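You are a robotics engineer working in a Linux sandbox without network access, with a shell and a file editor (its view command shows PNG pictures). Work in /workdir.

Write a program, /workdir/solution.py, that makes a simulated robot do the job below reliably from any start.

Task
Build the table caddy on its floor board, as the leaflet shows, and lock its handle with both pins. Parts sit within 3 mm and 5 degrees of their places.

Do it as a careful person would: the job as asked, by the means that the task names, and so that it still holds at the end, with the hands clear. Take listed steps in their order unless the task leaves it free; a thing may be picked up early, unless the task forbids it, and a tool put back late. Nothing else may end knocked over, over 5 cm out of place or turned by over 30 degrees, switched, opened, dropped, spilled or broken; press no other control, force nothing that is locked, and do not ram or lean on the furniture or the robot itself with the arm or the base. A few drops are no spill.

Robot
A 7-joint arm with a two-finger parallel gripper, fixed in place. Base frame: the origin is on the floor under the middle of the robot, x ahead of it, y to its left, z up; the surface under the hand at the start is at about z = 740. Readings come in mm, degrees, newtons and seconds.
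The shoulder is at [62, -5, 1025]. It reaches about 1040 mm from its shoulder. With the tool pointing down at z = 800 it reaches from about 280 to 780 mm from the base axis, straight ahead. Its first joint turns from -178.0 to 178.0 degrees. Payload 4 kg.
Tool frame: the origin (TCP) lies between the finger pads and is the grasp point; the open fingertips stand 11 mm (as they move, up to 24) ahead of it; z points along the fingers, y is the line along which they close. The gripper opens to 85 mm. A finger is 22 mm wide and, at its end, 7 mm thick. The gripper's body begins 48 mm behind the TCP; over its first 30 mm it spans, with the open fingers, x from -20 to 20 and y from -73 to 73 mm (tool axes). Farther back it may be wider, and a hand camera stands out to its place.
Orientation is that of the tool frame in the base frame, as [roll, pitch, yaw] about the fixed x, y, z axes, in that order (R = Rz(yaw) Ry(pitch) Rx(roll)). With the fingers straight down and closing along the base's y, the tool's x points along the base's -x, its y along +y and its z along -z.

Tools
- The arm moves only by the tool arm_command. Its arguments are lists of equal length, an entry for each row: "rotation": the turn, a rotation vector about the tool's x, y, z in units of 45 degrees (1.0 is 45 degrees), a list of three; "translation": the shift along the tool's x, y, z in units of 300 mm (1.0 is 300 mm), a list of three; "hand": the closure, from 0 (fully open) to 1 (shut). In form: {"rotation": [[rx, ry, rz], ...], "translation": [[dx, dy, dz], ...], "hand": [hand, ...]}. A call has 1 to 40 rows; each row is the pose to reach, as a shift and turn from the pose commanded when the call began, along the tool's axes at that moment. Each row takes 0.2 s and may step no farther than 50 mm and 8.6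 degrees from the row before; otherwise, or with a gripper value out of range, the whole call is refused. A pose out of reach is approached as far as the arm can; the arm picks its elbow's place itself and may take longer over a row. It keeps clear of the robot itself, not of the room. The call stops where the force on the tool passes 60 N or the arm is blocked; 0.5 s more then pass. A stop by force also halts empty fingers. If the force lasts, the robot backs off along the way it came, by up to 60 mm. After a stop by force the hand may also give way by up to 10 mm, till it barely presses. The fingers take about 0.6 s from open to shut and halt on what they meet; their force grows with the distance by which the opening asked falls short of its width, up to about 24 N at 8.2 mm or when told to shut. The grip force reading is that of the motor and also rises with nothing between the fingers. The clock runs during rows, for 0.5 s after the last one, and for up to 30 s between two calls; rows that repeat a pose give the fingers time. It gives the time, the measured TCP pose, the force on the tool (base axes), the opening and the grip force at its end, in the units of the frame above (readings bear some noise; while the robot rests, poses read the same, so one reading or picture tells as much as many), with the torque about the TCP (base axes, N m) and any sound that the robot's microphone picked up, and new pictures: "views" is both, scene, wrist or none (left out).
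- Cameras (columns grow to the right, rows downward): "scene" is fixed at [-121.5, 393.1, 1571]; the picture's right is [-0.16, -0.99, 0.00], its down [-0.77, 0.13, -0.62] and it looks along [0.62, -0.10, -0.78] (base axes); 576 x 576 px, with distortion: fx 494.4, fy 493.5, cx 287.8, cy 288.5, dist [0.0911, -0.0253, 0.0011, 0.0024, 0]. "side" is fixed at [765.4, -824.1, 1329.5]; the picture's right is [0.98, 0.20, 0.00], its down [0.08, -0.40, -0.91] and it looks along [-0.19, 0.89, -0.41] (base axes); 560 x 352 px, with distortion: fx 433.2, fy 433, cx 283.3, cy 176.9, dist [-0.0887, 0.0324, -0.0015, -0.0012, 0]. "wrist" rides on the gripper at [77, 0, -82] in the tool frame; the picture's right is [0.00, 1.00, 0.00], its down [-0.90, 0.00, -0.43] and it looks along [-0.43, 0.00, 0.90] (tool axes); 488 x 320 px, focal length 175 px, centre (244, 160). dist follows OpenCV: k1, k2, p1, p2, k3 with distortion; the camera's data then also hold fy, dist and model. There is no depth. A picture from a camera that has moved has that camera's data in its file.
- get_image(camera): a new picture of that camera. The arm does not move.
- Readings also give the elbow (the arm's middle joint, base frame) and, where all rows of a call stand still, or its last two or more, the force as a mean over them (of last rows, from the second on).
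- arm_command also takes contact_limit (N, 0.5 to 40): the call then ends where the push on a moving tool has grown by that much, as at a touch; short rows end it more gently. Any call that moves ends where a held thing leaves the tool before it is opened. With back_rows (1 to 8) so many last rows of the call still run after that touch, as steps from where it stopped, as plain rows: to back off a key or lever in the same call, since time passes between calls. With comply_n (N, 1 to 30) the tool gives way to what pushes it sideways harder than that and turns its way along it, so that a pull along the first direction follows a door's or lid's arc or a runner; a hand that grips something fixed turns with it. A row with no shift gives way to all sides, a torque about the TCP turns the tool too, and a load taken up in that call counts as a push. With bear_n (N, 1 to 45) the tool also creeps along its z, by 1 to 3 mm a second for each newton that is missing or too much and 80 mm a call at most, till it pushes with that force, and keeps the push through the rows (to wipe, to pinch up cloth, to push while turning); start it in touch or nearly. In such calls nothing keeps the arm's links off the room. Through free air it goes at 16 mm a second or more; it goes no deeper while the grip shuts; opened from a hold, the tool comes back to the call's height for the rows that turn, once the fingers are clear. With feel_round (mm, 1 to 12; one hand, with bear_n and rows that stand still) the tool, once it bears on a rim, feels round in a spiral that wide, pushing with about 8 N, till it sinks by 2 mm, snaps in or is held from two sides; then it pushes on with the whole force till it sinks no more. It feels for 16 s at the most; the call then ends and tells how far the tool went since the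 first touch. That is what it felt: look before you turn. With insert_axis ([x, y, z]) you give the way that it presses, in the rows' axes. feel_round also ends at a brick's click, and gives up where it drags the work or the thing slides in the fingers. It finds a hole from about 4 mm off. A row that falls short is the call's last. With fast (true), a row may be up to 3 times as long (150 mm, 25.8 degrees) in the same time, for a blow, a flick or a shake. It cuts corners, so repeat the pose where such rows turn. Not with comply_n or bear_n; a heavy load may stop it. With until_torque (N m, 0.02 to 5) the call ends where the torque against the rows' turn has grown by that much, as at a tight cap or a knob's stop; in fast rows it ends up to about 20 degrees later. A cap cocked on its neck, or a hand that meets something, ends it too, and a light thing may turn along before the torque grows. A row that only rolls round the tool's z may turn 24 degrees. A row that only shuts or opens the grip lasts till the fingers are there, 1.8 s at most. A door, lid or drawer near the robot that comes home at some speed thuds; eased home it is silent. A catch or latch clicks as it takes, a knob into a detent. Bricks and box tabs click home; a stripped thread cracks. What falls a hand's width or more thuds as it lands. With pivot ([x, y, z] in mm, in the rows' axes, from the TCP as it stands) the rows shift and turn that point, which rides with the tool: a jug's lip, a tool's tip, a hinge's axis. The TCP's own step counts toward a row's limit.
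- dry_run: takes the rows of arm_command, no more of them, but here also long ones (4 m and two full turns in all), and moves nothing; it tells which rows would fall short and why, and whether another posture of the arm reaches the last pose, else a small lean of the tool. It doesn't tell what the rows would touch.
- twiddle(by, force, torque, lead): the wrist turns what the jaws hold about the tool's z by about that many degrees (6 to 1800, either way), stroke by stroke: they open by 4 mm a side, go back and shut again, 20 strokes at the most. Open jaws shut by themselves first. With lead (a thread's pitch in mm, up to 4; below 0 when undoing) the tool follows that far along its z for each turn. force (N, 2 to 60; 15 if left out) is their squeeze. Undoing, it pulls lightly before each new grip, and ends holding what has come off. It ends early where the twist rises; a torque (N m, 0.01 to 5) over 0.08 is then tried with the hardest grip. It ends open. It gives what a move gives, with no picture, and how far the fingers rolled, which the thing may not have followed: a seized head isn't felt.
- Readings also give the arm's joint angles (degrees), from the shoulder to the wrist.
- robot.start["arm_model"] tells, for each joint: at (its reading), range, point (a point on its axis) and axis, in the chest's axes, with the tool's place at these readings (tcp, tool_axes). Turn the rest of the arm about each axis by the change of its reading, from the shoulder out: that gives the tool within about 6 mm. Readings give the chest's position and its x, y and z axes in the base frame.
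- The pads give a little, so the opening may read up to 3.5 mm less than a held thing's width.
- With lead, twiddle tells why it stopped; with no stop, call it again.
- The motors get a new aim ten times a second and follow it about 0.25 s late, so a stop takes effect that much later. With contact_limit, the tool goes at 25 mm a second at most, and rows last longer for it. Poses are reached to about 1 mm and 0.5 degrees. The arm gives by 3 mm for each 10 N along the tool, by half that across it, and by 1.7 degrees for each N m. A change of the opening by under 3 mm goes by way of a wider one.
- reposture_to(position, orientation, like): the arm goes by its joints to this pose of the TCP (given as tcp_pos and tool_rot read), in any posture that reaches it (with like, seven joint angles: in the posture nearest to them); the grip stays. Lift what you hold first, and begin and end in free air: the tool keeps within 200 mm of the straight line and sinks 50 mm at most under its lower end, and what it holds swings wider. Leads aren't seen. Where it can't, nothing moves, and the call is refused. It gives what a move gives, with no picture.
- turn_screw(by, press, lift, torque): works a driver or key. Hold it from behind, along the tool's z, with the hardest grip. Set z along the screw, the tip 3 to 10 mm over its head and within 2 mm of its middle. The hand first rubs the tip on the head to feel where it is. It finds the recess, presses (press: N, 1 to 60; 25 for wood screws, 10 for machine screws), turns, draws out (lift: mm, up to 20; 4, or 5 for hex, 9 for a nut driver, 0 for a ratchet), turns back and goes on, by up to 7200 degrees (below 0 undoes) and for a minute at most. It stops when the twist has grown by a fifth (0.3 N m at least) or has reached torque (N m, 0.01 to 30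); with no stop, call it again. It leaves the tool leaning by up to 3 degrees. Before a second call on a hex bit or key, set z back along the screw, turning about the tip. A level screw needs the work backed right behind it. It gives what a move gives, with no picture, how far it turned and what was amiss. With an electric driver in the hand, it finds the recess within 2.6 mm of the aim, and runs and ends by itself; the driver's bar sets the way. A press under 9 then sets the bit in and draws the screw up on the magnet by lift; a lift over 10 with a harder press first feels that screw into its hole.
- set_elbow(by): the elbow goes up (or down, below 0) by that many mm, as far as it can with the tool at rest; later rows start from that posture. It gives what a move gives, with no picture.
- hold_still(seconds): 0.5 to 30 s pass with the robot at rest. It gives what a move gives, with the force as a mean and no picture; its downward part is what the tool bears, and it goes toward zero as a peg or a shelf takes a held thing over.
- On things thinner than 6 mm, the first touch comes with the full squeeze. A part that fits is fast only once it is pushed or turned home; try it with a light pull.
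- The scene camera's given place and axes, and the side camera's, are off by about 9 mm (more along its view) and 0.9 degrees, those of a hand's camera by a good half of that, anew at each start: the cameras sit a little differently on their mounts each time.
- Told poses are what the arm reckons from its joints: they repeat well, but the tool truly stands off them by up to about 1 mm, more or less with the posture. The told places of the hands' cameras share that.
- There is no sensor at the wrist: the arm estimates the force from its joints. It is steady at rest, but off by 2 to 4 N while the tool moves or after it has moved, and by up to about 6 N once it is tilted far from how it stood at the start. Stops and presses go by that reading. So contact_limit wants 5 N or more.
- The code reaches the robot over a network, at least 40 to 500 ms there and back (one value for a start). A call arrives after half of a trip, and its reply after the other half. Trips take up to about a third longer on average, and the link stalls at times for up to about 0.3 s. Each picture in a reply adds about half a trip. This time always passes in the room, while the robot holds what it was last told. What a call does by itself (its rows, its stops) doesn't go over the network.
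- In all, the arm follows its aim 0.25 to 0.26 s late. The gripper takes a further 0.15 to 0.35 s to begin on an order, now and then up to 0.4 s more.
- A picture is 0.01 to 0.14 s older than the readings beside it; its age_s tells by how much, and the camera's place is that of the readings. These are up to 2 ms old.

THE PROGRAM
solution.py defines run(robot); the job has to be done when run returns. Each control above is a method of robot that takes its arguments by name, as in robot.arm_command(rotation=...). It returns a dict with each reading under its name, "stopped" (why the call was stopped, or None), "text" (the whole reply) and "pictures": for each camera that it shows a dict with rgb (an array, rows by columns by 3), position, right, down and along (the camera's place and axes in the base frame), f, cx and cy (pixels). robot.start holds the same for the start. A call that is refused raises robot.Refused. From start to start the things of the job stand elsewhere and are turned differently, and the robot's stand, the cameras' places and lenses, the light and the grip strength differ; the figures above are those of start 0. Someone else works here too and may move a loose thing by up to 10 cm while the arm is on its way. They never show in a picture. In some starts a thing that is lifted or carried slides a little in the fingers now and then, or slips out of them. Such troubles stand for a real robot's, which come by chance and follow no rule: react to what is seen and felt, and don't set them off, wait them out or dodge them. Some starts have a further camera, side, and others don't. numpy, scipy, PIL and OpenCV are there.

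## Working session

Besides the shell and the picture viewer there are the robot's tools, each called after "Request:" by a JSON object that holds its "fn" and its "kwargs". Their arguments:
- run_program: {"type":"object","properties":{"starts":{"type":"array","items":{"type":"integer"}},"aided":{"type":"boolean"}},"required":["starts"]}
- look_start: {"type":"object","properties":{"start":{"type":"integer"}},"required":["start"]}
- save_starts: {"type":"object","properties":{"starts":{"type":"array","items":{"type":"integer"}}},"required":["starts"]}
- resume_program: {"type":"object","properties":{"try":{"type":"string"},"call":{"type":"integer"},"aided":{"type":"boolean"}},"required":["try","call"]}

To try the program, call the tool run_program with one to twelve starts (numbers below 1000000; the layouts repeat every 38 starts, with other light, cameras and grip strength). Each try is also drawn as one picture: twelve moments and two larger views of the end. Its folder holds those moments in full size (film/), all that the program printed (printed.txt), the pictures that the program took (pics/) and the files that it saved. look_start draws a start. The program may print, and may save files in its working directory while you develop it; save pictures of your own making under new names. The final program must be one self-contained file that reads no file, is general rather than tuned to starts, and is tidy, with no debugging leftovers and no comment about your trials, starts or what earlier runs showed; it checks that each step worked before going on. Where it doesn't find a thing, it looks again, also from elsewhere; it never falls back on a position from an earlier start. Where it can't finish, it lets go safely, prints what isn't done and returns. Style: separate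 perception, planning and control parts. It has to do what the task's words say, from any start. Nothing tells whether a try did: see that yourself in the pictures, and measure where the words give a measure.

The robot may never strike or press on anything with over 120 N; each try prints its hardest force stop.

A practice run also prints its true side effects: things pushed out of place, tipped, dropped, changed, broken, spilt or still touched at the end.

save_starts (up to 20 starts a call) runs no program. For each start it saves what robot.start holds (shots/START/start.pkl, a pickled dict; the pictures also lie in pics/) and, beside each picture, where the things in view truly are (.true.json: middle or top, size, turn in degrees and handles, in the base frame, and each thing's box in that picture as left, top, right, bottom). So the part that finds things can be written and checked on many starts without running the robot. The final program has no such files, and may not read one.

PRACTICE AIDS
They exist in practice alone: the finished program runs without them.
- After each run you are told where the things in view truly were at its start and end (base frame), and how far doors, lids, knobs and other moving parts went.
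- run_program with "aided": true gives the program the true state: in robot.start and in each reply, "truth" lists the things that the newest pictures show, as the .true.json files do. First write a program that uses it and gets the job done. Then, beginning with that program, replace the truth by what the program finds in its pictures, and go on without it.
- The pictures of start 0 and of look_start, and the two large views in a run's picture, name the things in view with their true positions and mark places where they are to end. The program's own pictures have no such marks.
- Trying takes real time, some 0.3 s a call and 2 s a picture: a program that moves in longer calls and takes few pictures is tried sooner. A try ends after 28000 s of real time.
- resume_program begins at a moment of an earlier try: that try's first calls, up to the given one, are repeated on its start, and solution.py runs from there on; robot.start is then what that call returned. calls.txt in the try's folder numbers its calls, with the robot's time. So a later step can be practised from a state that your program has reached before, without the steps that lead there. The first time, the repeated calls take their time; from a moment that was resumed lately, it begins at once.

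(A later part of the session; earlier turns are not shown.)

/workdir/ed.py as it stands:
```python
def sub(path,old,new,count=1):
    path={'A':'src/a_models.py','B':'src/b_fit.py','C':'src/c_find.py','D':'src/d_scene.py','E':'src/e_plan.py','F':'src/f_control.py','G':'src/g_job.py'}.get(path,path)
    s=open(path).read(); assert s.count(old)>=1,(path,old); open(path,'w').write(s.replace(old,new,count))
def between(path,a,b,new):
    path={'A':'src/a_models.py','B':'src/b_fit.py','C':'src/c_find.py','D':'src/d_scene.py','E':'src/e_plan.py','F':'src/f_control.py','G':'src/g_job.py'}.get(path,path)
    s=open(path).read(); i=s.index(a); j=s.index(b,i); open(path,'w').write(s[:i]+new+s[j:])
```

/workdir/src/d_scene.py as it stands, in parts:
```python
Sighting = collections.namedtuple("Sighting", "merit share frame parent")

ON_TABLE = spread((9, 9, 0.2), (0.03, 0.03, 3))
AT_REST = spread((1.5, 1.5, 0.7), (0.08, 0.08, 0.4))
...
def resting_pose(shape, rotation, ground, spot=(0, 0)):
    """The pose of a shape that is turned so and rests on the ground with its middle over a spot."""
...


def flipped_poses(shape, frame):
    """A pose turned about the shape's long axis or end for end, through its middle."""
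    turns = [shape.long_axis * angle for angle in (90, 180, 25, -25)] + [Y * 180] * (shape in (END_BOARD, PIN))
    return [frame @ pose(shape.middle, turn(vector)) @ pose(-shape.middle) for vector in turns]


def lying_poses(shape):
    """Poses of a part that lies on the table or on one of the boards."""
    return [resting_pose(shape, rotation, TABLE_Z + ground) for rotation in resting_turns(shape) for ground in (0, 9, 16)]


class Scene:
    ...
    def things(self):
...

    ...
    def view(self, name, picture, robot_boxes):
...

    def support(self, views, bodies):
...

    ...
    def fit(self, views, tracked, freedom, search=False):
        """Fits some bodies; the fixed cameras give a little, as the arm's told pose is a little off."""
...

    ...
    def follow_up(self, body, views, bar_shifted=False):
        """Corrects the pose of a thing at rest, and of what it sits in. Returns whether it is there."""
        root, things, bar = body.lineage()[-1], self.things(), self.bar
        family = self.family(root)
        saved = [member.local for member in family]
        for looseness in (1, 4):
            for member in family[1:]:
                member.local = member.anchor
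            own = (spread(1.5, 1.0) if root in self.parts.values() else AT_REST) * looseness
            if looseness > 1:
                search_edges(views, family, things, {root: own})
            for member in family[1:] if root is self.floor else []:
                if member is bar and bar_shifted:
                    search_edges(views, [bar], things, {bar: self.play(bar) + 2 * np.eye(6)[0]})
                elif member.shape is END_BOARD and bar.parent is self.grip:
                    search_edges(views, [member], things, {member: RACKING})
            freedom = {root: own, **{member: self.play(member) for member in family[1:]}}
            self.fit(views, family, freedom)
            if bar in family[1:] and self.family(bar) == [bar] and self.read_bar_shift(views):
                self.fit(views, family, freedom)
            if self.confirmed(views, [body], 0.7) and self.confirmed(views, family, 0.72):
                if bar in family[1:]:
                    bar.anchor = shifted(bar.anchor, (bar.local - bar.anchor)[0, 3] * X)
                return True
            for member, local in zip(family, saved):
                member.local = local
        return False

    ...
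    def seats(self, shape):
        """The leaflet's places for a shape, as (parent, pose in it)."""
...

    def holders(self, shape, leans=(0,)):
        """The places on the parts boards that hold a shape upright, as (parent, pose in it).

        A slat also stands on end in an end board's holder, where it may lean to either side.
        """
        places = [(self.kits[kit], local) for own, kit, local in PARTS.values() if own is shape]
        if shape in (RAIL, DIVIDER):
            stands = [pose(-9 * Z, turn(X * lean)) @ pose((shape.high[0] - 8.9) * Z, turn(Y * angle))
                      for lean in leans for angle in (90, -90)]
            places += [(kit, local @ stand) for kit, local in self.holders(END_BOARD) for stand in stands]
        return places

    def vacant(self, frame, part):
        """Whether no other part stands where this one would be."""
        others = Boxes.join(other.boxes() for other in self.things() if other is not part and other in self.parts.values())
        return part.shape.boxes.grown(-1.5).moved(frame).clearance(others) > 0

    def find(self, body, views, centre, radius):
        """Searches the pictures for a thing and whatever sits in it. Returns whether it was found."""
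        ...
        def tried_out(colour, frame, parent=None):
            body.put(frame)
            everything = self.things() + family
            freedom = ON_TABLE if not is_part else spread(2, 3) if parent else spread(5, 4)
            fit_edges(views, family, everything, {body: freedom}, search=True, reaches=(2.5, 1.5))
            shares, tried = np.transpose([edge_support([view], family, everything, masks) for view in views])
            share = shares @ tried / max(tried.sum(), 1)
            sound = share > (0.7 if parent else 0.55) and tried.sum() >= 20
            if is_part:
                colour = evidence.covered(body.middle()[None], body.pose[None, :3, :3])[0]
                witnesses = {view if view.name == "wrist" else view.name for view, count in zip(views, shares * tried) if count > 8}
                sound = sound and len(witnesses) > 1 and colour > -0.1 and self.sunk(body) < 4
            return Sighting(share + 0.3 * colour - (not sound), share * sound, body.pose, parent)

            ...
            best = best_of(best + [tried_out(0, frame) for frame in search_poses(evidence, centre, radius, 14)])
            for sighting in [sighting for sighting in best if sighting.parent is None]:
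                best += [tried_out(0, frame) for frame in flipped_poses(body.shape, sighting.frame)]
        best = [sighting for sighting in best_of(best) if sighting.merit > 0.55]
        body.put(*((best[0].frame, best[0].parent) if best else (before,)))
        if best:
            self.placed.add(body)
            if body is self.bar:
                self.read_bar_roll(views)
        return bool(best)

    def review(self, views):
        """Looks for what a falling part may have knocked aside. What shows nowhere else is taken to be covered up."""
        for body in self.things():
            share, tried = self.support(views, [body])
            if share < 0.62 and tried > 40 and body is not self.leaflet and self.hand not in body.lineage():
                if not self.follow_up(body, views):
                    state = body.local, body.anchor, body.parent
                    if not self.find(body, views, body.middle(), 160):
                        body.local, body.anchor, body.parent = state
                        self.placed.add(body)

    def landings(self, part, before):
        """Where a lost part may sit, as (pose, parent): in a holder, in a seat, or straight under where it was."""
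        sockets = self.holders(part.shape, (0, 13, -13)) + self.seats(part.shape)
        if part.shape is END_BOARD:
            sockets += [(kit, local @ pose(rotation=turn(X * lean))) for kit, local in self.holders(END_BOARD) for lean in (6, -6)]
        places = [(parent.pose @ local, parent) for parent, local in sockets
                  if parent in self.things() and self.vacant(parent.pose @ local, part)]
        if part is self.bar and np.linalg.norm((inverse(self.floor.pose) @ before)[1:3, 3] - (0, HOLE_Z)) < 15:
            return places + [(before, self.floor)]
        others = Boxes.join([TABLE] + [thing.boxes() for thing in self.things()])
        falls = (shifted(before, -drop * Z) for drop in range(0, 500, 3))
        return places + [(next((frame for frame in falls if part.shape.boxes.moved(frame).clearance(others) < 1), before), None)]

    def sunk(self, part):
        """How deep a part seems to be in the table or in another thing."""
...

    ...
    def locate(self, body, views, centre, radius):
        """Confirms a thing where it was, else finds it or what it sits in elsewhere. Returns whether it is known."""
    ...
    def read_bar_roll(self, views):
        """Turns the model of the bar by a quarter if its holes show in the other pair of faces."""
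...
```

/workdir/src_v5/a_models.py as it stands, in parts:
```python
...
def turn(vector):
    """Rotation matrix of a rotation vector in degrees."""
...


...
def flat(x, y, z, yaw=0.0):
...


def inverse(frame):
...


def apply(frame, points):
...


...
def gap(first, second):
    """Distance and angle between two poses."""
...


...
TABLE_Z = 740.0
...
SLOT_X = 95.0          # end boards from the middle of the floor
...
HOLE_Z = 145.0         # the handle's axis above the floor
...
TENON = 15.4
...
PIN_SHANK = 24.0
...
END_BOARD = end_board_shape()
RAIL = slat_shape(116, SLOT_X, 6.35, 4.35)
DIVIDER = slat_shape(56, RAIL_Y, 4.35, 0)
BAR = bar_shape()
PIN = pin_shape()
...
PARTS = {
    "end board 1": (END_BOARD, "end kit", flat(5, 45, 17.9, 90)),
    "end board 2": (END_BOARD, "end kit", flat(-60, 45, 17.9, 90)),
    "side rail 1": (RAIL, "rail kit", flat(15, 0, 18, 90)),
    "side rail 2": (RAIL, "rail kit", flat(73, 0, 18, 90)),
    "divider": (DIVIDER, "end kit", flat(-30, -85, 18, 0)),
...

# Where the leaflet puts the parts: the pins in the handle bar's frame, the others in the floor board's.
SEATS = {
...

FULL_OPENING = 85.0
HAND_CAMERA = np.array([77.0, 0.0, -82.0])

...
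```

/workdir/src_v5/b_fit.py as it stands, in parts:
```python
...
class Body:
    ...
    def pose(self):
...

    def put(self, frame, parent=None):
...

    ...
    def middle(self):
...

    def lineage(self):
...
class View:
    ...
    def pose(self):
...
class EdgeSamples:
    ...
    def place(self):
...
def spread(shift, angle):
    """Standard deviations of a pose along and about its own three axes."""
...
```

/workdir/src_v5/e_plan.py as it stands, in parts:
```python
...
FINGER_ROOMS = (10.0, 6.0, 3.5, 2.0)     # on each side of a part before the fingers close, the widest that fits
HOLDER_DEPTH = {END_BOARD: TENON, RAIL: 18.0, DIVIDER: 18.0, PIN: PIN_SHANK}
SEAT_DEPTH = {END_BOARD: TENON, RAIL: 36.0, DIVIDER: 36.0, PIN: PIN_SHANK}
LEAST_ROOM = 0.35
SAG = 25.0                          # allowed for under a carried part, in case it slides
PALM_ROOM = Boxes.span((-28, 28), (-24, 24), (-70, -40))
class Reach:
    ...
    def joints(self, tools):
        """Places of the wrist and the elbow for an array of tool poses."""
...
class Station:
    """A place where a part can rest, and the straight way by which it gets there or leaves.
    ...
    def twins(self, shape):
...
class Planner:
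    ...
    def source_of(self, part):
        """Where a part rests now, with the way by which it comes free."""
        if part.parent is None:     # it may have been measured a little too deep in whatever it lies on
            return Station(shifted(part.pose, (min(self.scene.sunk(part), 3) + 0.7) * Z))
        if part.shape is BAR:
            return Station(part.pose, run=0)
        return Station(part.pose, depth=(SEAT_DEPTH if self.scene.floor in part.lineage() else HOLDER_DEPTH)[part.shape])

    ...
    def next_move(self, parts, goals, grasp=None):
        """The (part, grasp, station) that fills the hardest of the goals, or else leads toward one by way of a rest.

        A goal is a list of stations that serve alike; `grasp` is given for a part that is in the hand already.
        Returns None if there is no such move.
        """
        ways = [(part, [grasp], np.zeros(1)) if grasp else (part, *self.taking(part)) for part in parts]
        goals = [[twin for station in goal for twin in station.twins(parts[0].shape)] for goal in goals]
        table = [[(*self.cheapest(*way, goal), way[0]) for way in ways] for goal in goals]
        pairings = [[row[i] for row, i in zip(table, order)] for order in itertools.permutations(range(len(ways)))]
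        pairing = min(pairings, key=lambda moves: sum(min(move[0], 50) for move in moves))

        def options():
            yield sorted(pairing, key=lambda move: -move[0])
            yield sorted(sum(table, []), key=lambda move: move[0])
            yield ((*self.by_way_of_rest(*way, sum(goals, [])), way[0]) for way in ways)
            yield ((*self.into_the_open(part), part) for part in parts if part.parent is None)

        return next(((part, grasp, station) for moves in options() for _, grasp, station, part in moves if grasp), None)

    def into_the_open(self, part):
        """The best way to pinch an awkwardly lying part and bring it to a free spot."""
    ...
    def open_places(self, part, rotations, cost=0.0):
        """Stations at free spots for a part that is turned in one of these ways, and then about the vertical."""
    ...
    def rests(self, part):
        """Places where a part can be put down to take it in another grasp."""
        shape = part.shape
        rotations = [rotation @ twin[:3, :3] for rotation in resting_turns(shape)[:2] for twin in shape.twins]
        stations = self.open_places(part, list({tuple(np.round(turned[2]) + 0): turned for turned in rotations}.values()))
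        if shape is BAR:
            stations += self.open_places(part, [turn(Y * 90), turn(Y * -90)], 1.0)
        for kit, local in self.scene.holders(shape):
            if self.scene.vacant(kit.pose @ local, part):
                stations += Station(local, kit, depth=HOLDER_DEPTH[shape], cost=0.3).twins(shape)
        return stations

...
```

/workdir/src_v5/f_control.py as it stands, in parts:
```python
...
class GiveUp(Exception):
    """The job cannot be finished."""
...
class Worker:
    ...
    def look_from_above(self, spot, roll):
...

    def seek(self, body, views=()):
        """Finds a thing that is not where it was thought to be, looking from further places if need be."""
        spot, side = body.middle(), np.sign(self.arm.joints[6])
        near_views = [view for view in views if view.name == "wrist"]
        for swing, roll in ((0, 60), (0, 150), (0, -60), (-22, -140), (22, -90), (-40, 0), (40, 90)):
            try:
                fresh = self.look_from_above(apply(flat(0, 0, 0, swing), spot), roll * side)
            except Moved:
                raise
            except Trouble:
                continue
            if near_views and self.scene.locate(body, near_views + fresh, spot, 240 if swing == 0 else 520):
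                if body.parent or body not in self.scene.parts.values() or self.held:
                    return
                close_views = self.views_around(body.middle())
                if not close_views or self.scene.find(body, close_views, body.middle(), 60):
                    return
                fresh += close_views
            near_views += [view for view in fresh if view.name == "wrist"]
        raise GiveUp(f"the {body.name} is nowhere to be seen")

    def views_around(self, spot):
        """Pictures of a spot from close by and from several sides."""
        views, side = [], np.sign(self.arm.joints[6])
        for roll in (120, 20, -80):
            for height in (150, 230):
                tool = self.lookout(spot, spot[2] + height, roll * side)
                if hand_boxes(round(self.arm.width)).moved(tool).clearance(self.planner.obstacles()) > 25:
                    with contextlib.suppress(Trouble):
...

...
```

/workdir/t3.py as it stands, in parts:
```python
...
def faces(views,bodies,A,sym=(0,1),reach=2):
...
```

View /workdir/v/a.jpg

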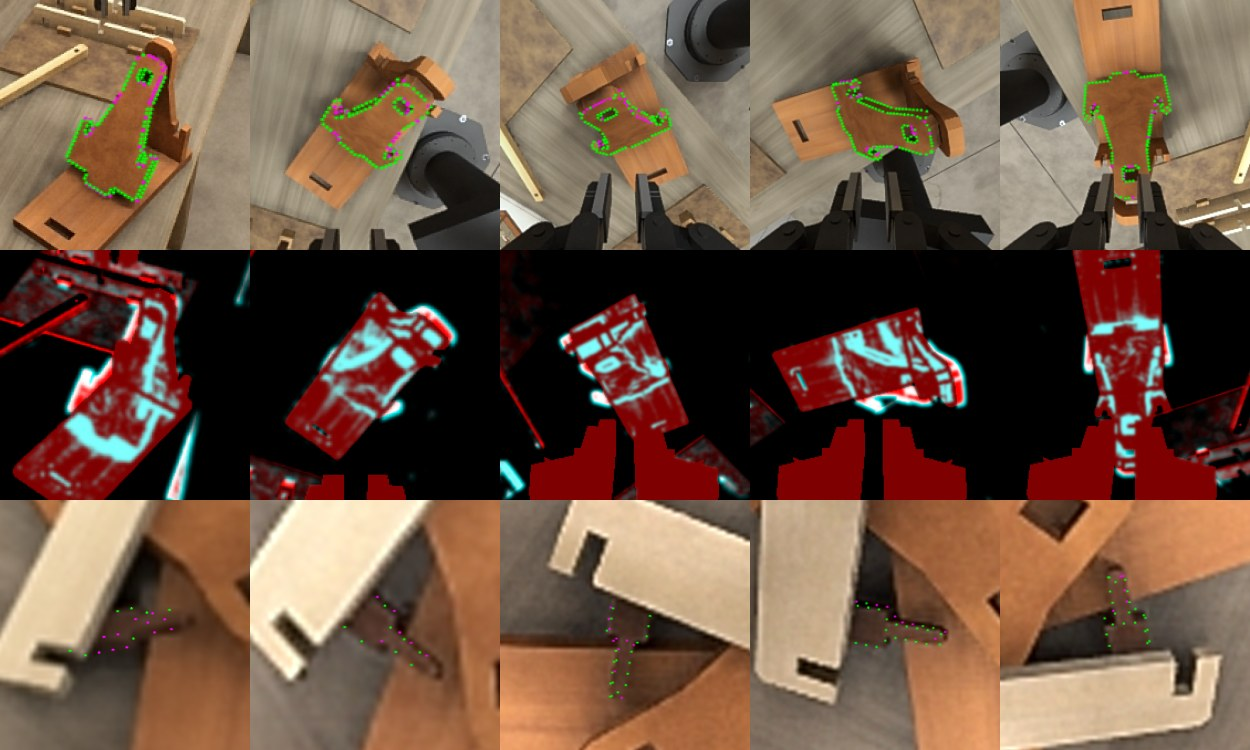

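```bash
cd /workdir && cat > e7.py <<'EOF'
from ed import *
sub('D','''            share = shares @ tried / max(tried.sum(), 1)
''','''            share, sunk = shares @ tried / max(tried.sum(), 1), self.sunk(body) if is_part else 0
''')
sub('D','''colour > -0.1 and self.sunk(body) < 4
            return Sighting(share + 0.3 * colour - (not sound), share * sound, body.pose, parent)''','''colour > -0.1 and sunk < 20 * (share - 0.5)
            merit = share + 0.3 * colour + 0.04 * bool(parent) - 0.01 * sunk - (not sound)
            return Sighting(merit, share * sound, body.pose, parent)''')
sub('D','''                self.read_bar_roll(views)
        return bool(best)
''','''                self.read_bar_roll(views)
            if body.shape is PIN and not body.parent:
                self.level(body, views)
        return bool(best)

    def level(self, part, views):
        """Sets a small part square on the table or a board, if the pictures allow that."""
        free, share = part.pose, self.support(views, [part])[0]
        upright = np.abs(free[2, :3]).argmax()
        up = free[:3, upright] * np.sign(free[2, upright])
        rotation = turn(np.degrees(np.cross(up, Z))) @ free[:3, :3]
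        frame = min((resting_pose(part.shape, rotation, TABLE_Z + ground + 0.3, part.middle()) for ground in GROUNDS),
                    key=lambda frame: gap(frame, free)[0])
        if up[2] > 0.97 and gap(frame, free)[0] < 5:
            part.put(frame)
            self.fit(views, [part], {part: loose_play(frame)})
            part.put(part.pose if self.support(views, [part])[0] > share - 0.1 else free)
''')
sub('D','''def lying_poses(shape):''','''def is_level(frame):
    return np.abs(frame[2, :3]).max() > 0.9998


def loose_play(frame):
    """The spread of a loose part's pose; a level one stays level."""
    upright = np.abs(frame[2, :3]) > 0.9
    return spread(np.where(upright, 0.3, 1.5), np.where(upright, 2.0, 0.15)) if is_level(frame) else spread(1.5, 1.0)


def lying_poses(shape):''')
sub('D','for ground in (0, 9, 16)]','for ground in GROUNDS]')
sub('D','''ON_TABLE = ''','''GROUNDS = (0, 9, 16)    # the table, a parts board and the floor board
ON_TABLE = ''')
sub('D','''            own = (spread(1.5, 1.0) if root in self.parts.values() else AT_REST) * looseness
''','''            own = AT_REST * looseness
            if root in self.parts.values():
                own = loose_play(root.pose) if root.shape is PIN and looseness == 1 else spread(1.5, 1.0) * looseness
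''')
between('D','    def holders(self','    def vacant','''    def holders(self, shape, leaning=False):
        """The places on the parts boards that hold a shape upright, as (parent, pose in it, depth).

        A slat also stands on end in any slot that takes it. With `leaning`, the ways to lean there are listed too.
        """
        places = [(kit, local, HOLDER_DEPTH[shape], 6 * (shape is END_BOARD)) for own, kit, local in PARTS.values() if own is shape]
        if shape in (RAIL, DIVIDER):
            places += [(kit, foot @ pose(shape.high[0] * Z, turn(Y * angle)), depth, lean)
                       for kit, foot, depth, lean in STANDS for angle in (90, -90)]
        return [(self.kits[kit], tipped(local, angle), depth) for kit, local, depth, lean in places
                for angle in {0, lean * leaning, -lean * leaning}]

''')
sub('D','''def flipped_poses''','''def tipped(local, angle):
    """The pose of a part on a parts board, tipped toward one of its faces."""
    foot = np.append(local[:2, 3], 8)
    return pose(foot, turn(np.cross(Z, local[:3, 1]) * angle)) @ pose(-foot) @ local


def flipped_poses''')
sub('D','''        sockets = self.holders(part.shape, (0, 13, -13)) + self.seats(part.shape)
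        if part.shape is END_BOARD:
            sockets += [(kit, local @ pose(rotation=turn(X * lean))) for kit, local in self.holders(END_BOARD) for lean in (6, -6)]
        places = [(parent.pose @ local, parent) for parent, local in sockets
                  if parent in self.things() and self.vacant(parent.pose @ local, part)]
        if part is self.bar and np.linalg.norm((inverse(self.floor.pose) @ before)[1:3, 3] - (0, HOLE_Z)) < 15:
            return places + [(before, self.floor)]
''','''        sockets = [place[:2] for place in self.holders(part.shape, leaning=True)
                   if np.linalg.norm((place[0].pose @ place[1] - before)[:2, 3]) < 120]
        sockets += self.seats(part.shape)
        if part is self.bar and np.linalg.norm((inverse(self.floor.pose) @ before)[1:3, 3] - (0, HOLE_Z)) < 25:
            sockets += [(self.floor, tipped_bar(x)) for x in range(-200, 201, 16)]
        places = [(parent.pose @ local, parent) for parent, local in sockets
                  if parent in self.things() and (part is self.bar or self.vacant(parent.pose @ local, part))]
''')
sub('D','''def flipped_poses''','''def tipped_bar(x):
    """The pose in which the bar hangs in the end boards with its middle at this place along the floor board."""
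    hole = np.array([np.sign(x) * SLOT_X, 0, HOLE_Z])
    droop = 5 * np.sign(x - hole[0]) if abs(x) > 35 and abs(x - hole[0]) > 8 else 0
    return pose(hole, turn(Y * droop)) @ pose((x - hole[0]) * X)


def flipped_poses''')
sub('E','''HOLDER_DEPTH = {END_BOARD: TENON, RAIL: 18.0, DIVIDER: 18.0, PIN: PIN_SHANK}
SEAT_DEPTH = {END_BOARD: TENON, RAIL: 36.0, DIVIDER: 36.0, PIN: PIN_SHANK}
''','')
sub('A','''# Where the leaflet puts''','''HOLDER_DEPTH = {END_BOARD: TENON, RAIL: 12.0, DIVIDER: 12.0, PIN: PIN_SHANK}

# Slots in which a slat can stand on end: the board, the slot's foot, its depth and how far the slat may lean in it.
STANDS = [*(("end kit", flat(x, 45, 0, 90), 18.0, 13) for x in (-60, 5)), ("end kit", flat(-30, -85, 0), 12.0, 5),
          *(("rail kit", flat(x, y, 0, 90), 12.0, 5) for x in (15, 73) for y in (-60, 60))]

# Where the leaflet puts''')
sub('A','''
FULL_OPENING =''','''SEAT_DEPTH = {END_BOARD: TENON, RAIL: 36.0, DIVIDER: 36.0, PIN: PIN_SHANK}

FULL_OPENING =''')
sub('E','''        return Station(part.pose, depth=(SEAT_DEPTH if self.scene.floor in part.lineage() else HOLDER_DEPTH)[part.shape])''','''        return Station(part.pose, depth=SEAT_DEPTH[part.shape] if self.scene.floor in part.lineage() else
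                       max(HOLDER_DEPTH[part.shape], 18.0))''')
between('E','''        if shape is BAR:
            stations +=''','        return stations','''        if shape in ON_END_RISK:
            stations += self.open_places(part, [turn(Y * 90), turn(Y * -90)], ON_END_RISK[shape])
        for kit, local, depth in self.scene.holders(shape):
            if self.scene.vacant(kit.pose @ local, part):
                stations += Station(local, kit, depth=depth, cost=0.3 + 0.3 * (depth < 15)).twins(shape)
''')
sub('E','LEAST_ROOM = ','''ON_END_RISK = {BAR: 1.0, DIVIDER: 0.8, RAIL: 2.0}     # the cost of standing a part on end with nothing round it
LEAST_ROOM = ''')
sub('E','''        ways = [(part, [grasp], np.zeros(1)) if grasp''','''        askew = [part for part in parts if part.shape is PIN and part.parent is None and not is_level(part.pose)]
        if askew:       # too small for its lean to be measured well, so it is laid flat first
            _, pinch, station = self.into_the_open(askew[0])
            if pinch:
                return askew[0], pinch, station
        ways = [(part, [grasp], np.zeros(1)) if grasp''')
between('F','    def seek(self','    def views_around','''    def seek(self, body, views=()):
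        """Finds a thing that is not where it was thought to be, looking from further places if need be."""
        scene, spot, side = self.scene, body.middle(), np.sign(self.arm.joints[6])
        near_views, is_part = [view for view in views if view.name == "wrist"], body in scene.parts.values()
        for swing, roll in ((0, 60), (0, 150), (0, -60), (-22, -140), (22, -90), (-40, 0), (40, 90)):
            try:
                fresh = self.look_from_above(apply(flat(0, 0, 0, swing), spot), roll * side)
            except Moved:
                raise
            except Trouble:
                continue
            if near_views and is_part and body not in scene.things():
                scene.review(near_views + fresh)
            if near_views and scene.locate(body, near_views + fresh, spot, 300 if swing == 0 else 520):
                if body.parent or not is_part or self.held:
                    return
                fresh += self.views_around(body.middle())
                if scene.find(body, fresh, body.middle(), 60 + np.max(body.shape.high - body.shape.low) / 2):
                    return scene.review(fresh)
            near_views += [view for view in fresh if view.name == "wrist"]
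        raise GiveUp(f"the {body.name} is nowhere to be seen")

''')
EOF
python e7.py; cat simdrop.py; export OMP_NUM_THREADS=1 OPENBLAS_NUM_THREADS=1; (python t45.py "[3,5,7,10,12,15,19,22,25,14]" > v/o1.txt 2>&1 & (python t46.py runs/018_start119/d055_find.pkl v/b1.jpg; python t46.py runs/018_start147/d246_find.pkl v/b2.jpg; python t46.py runs/018_start147/d251_find.pkl v/b2.jpg ) > v/o2.txt 2>&1; wait); cat v/o1.txt v/o2.txt
```

```text
"""Planning test with parts dropped at random."""
from sim import *
def settle(sc,part,spot,rng):
    sh=part.shape; others=Boxes.join([TABLE]+[b.boxes() for b in sc.things() if b is not part])
    base=turn(Z*rng.uniform(0,360))@resting_turns(sh)[0]@sh.twins[rng.integers(len(sh.twins))][:3,:3]
    vol=sh.boxes.half.prod(1); com=vol@sh.boxes.centre/vol.sum()
    a=base@sh.long_axis; b=np.cross(Z,a)
    def height(p):
        R=turn(b*p[0])@turn(a*p[1])@base; F=pose(np.r_[spot,0]-R@com,R); z=1100.
        for _ in range(40):
            c=sh.boxes.moved(shifted(F,z*Z)).clearance(others,200)
            if c<0.15: break
            z-=c
        return z,shifted(F,z*Z)
    p=np.zeros(2); h,F=height(p)
    for step in (12,6,3,1.5,0.7):
        for _ in range(5):
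            c=[(height(p+step*np.array(d)),p+step*np.array(d)) for d in ((1,0),(-1,0),(0,2),(0,-2),(1,2),(1,-2),(-1,2),(-1,-2))]
            (h2,F2),p2=min(c,key=lambda x:x[0][0])
            if h2>h-0.02 or np.abs(p2).max()>60: break
            h,F,p=h2,F2,p2
    return F,p
def trial(i,shape,seed):
    rng=np.random.default_rng(seed); job=setup(i)
    if job is None: return None
    sc=job.scene
    for sh in STEPS:
        if sh is shape: break
        for (par,loc),part in zip(sc.seats(sh),[p for p in sc.parts.values() if p.shape is sh]): part.put(par.pose@loc,par)
    parts=[p for p in sc.parts.values() if p.shape is shape]; seats=sc.seats(shape); k=rng.permutation(len(seats))
    if len(parts)==2: parts[0].put(seats[k[1]][0].pose@seats[k[1]][1],seats[k[1]][0])
    part=parts[-1]; goal=(seats[k[0]][0].pose@seats[k[0]][1])[:2,3]
    for _ in range(20):
        u=rng.uniform(); F,p=settle(sc,part,part.middle()[:2]*(1-u)+goal*u+rng.normal(size=2)*25,rng)
        if apply(F,shape.middle)[2]<860: break
    part.put(F); mid=part.middle()
    def lay(st):
        job.hover(st); job.arm.follow([job.carrying(st.pose)]); part=job.held; job.let_go(st); job.log.append('(rough)')
        R=part.pose[:3,:3]; a=R@shape.long_axis; base=resting_turns(shape)[0]
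        part.put(resting_pose(shape,turn(Z*(bearing(a)-bearing(base@shape.long_axis)))@base,apply(part.pose,shape.corners)[:,2].min(),part.middle()))
    job.lay_down=lay
    job.undone=lambda:[shape] if job.open_seats(shape) else []
    job.centre_handle=lambda:False; r=go(job)
    return r,f'{i} {seed} {part.name} {r} floor-frame {np.round(apply(inverse(sc.floor.pose),mid))} lean {np.round(p)} room {job.minroom:.0f} '+' '.join(dict.fromkeys(job.log))
if __name__=='__main__':
    shape=eval(sys.argv[1]); n=ok=0; t=time.time(); moves=[]
    for seed in eval(sys.argv[2]):
        r=trial(seed%38,shape,seed)
        if r:
            n+=1; ok+=r[0]=='ok'
            if r[0]!='ok' or len(sys.argv)>3: print(r[1],flush=True)
    print(ok,'of',n,f'{time.time()-t:.0f}s')
 3 end board tilt  36 |  9s ok  e[2 1 0] t  36 sup0.88 sunk4.6 |  9s ok  e[1 1 0] t  36 sup0.97 sunk4.6
 5 pin 2     tilt  90 |  6s ok  e[0 1 1] t  93 sup0.99 sunk2.0 |  6s ok  e[1 1 0] t  90 sup1.00 sunk0.0
 7 pin 1     tilt  90 |  6s ok  e[ 0 -1  0] t  90 sup0.97 sunk0.0 |  7s ok  e[ 0 -1  0] t  90 sup0.92 sunk0.0
10 pin 1     tilt  90 |  6s ok  e[0 2 0] t  90 sup0.95 sunk0.0 |  6s ok  e[-1  2  0] t  90 sup0.96 sunk0.0
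12 pin 2     tilt  90 |  6s ok  e[0 0 3] t  94 sup0.97 sunk1.3 |  7s ok  e[1 0 2] t  93 sup0.97 sunk0.5
15 pin 2     tilt  90 |  6s ok  e[-2 -1  0] t  90 sup0.96 sunk0.0 |  7s ok  e[-2 -1  0] t  90 sup0.98 sunk0.0
19 pin 2     tilt 180 |  6s ok  e[0 0 0] t 180 sup1.00 sunk0.0 |  6s ok  e[0 0 0] t 180 sup0.98 sunk0.0
22 pin 2     tilt 106 |  5s ok  e[ 0  0 -2] t 105 sup0.93 sunk0.9 |  6s ok  e[-1  0 -1] t 106 sup0.88 sunk0.0
25 pin 1     tilt 110 |  5s ok  e[-2 -1  1] t 109 sup0.99 sunk1.2 |  5s ok  e[-2  0  0] t 112 sup1.00 sunk1.8
14 side rail tilt   0 |  6s ok  e[-1  0 -1] t   0 sup0.95 sunk0.6 |  5s ok  e[-1  0  0] t   0 sup0.94 sunk0.0
floor board 0.96/329; leaflet 0.87/239; end kit 0.84/559; rail kit 0.90/383; end board 1 0.46/223; side rail 1 0.95/175; side rail 2 0.98/179; divider 0.94/108; pin 1 0.86/35; pin 2 0.92/37; handle bar 0.91/42; 
review 2.765115976333618
True 9.52181887626648
end board 1 [221.8  665.07 844.72] end kit 0.95/235 0.4829693454009627 7.76772767355299
end board 2 [194.48 698.14 851.89] None 0.92/168 0.004621677435835636 26.534338011111984
floor board 0.91/220; leaflet 0.89/315; end kit 0.42/575; rail kit 0.83/724; end board 1 0.93/161; end board 2 0.82/278; side rail 1 0.76/123; side rail 2 0.97/280; divider 0.94/92; pin 1 0.53/38; pin 2 0.57/34; handle bar 0.39/149; 
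review 4.430958986282349
True 8.701273679733276
handle bar [610.26 364.88 891.26] floor board 0.99/419 0.45627404495581203 6.294934795926139
floor board 0.88/216; leaflet 0.95/302; end kit 0.42/575; rail kit 0.87/876; end board 1 0.95/160; end board 2 0.85/224; side rail 1 0.86/108; side rail 2 0.97/265; divider 0.86/80; pin 1 0.48/38; pin 2 0.54/34; 
review 0.399308443069458
True 5.817870855331421
handle bar [610.01 365.15 891.46] floor board 0.98/421 0.2714772298754866 6.060218990239505
```

```bash
cd /workdir && ls && wc -l src/*.py && cat build.py ed.py
```

```text
build.py
dev.py
drops.py
e1.py
e2.py
e3.py
e4.py
e5.py
e6.py
e7.py
ed.py
lg.sh
mkclose.py
mkprobe.py
o1.txt
o2.txt
pics
rect.py
runs
sheet.py
shots
sim.py
simdrop.py
solution.py
src
src_v1
src_v2
src_v3
src_v4
src_v5
start0
summ.py
t1.py
t10.py
t10b.py
t11.py
t12.py
t13.py
t14.py
t15.py
t16.py
t17.py
t18.py
t19.py
t2.py
t20.py
t21.py
t22.py
t23.py
t24.py
t25.py
t26.py
t27.py
t28.py
t29.py
t3.py
t30.py
t31.py
t32.py
t33.py
t34.py
t35.py
t36.py
t37.py
t38.py
t39.py
t4.py
t40.py
t41.py
t42.py
t43.py
t44.py
t45.py
t46.py
t47.py
t5.py
t6.py
t7.py
t8.py
t9.py
tl.py
v
x_collect.py
x_debug.py
x_probe.py
x_survey.py
   404 src/a_models.py
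   264 src/b_fit.py
   241 src/c_find.py
   419 src/d_scene.py
   425 src/e_plan.py
   410 src/f_control.py
   245 src/g_job.py
  2408 total
import glob,sys
s=''.join(open(f).read() for f in sorted(glob.glob('/workdir/src/[a-z]_*.py'))).rstrip()+'\n'
for extra in sys.argv[1:]: s+='\n\n'+open(extra).read()
open('/workdir/solution.py','w').write(s); compile(s,'solution.py','exec'); print(len(s.splitlines()),'lines')
def sub(path,old,new,count=1):
    path={'A':'src/a_models.py','B':'src/b_fit.py','C':'src/c_find.py','D':'src/d_scene.py','E':'src/e_plan.py','F':'src/f_control.py','G':'src/g_job.py'}.get(path,path)
    s=open(path).read(); assert s.count(old)>=1,(path,old); open(path,'w').write(s.replace(old,new,count))
def between(path,a,b,new):
    path={'A':'src/a_models.py','B':'src/b_fit.py','C':'src/c_find.py','D':'src/d_scene.py','E':'src/e_plan.py','F':'src/f_control.py','G':'src/g_job.py'}.get(path,path)
    s=open(path).read(); i=s.index(a); j=s.index(b,i); open(path,'w').write(s[:i]+new+s[j:])
```

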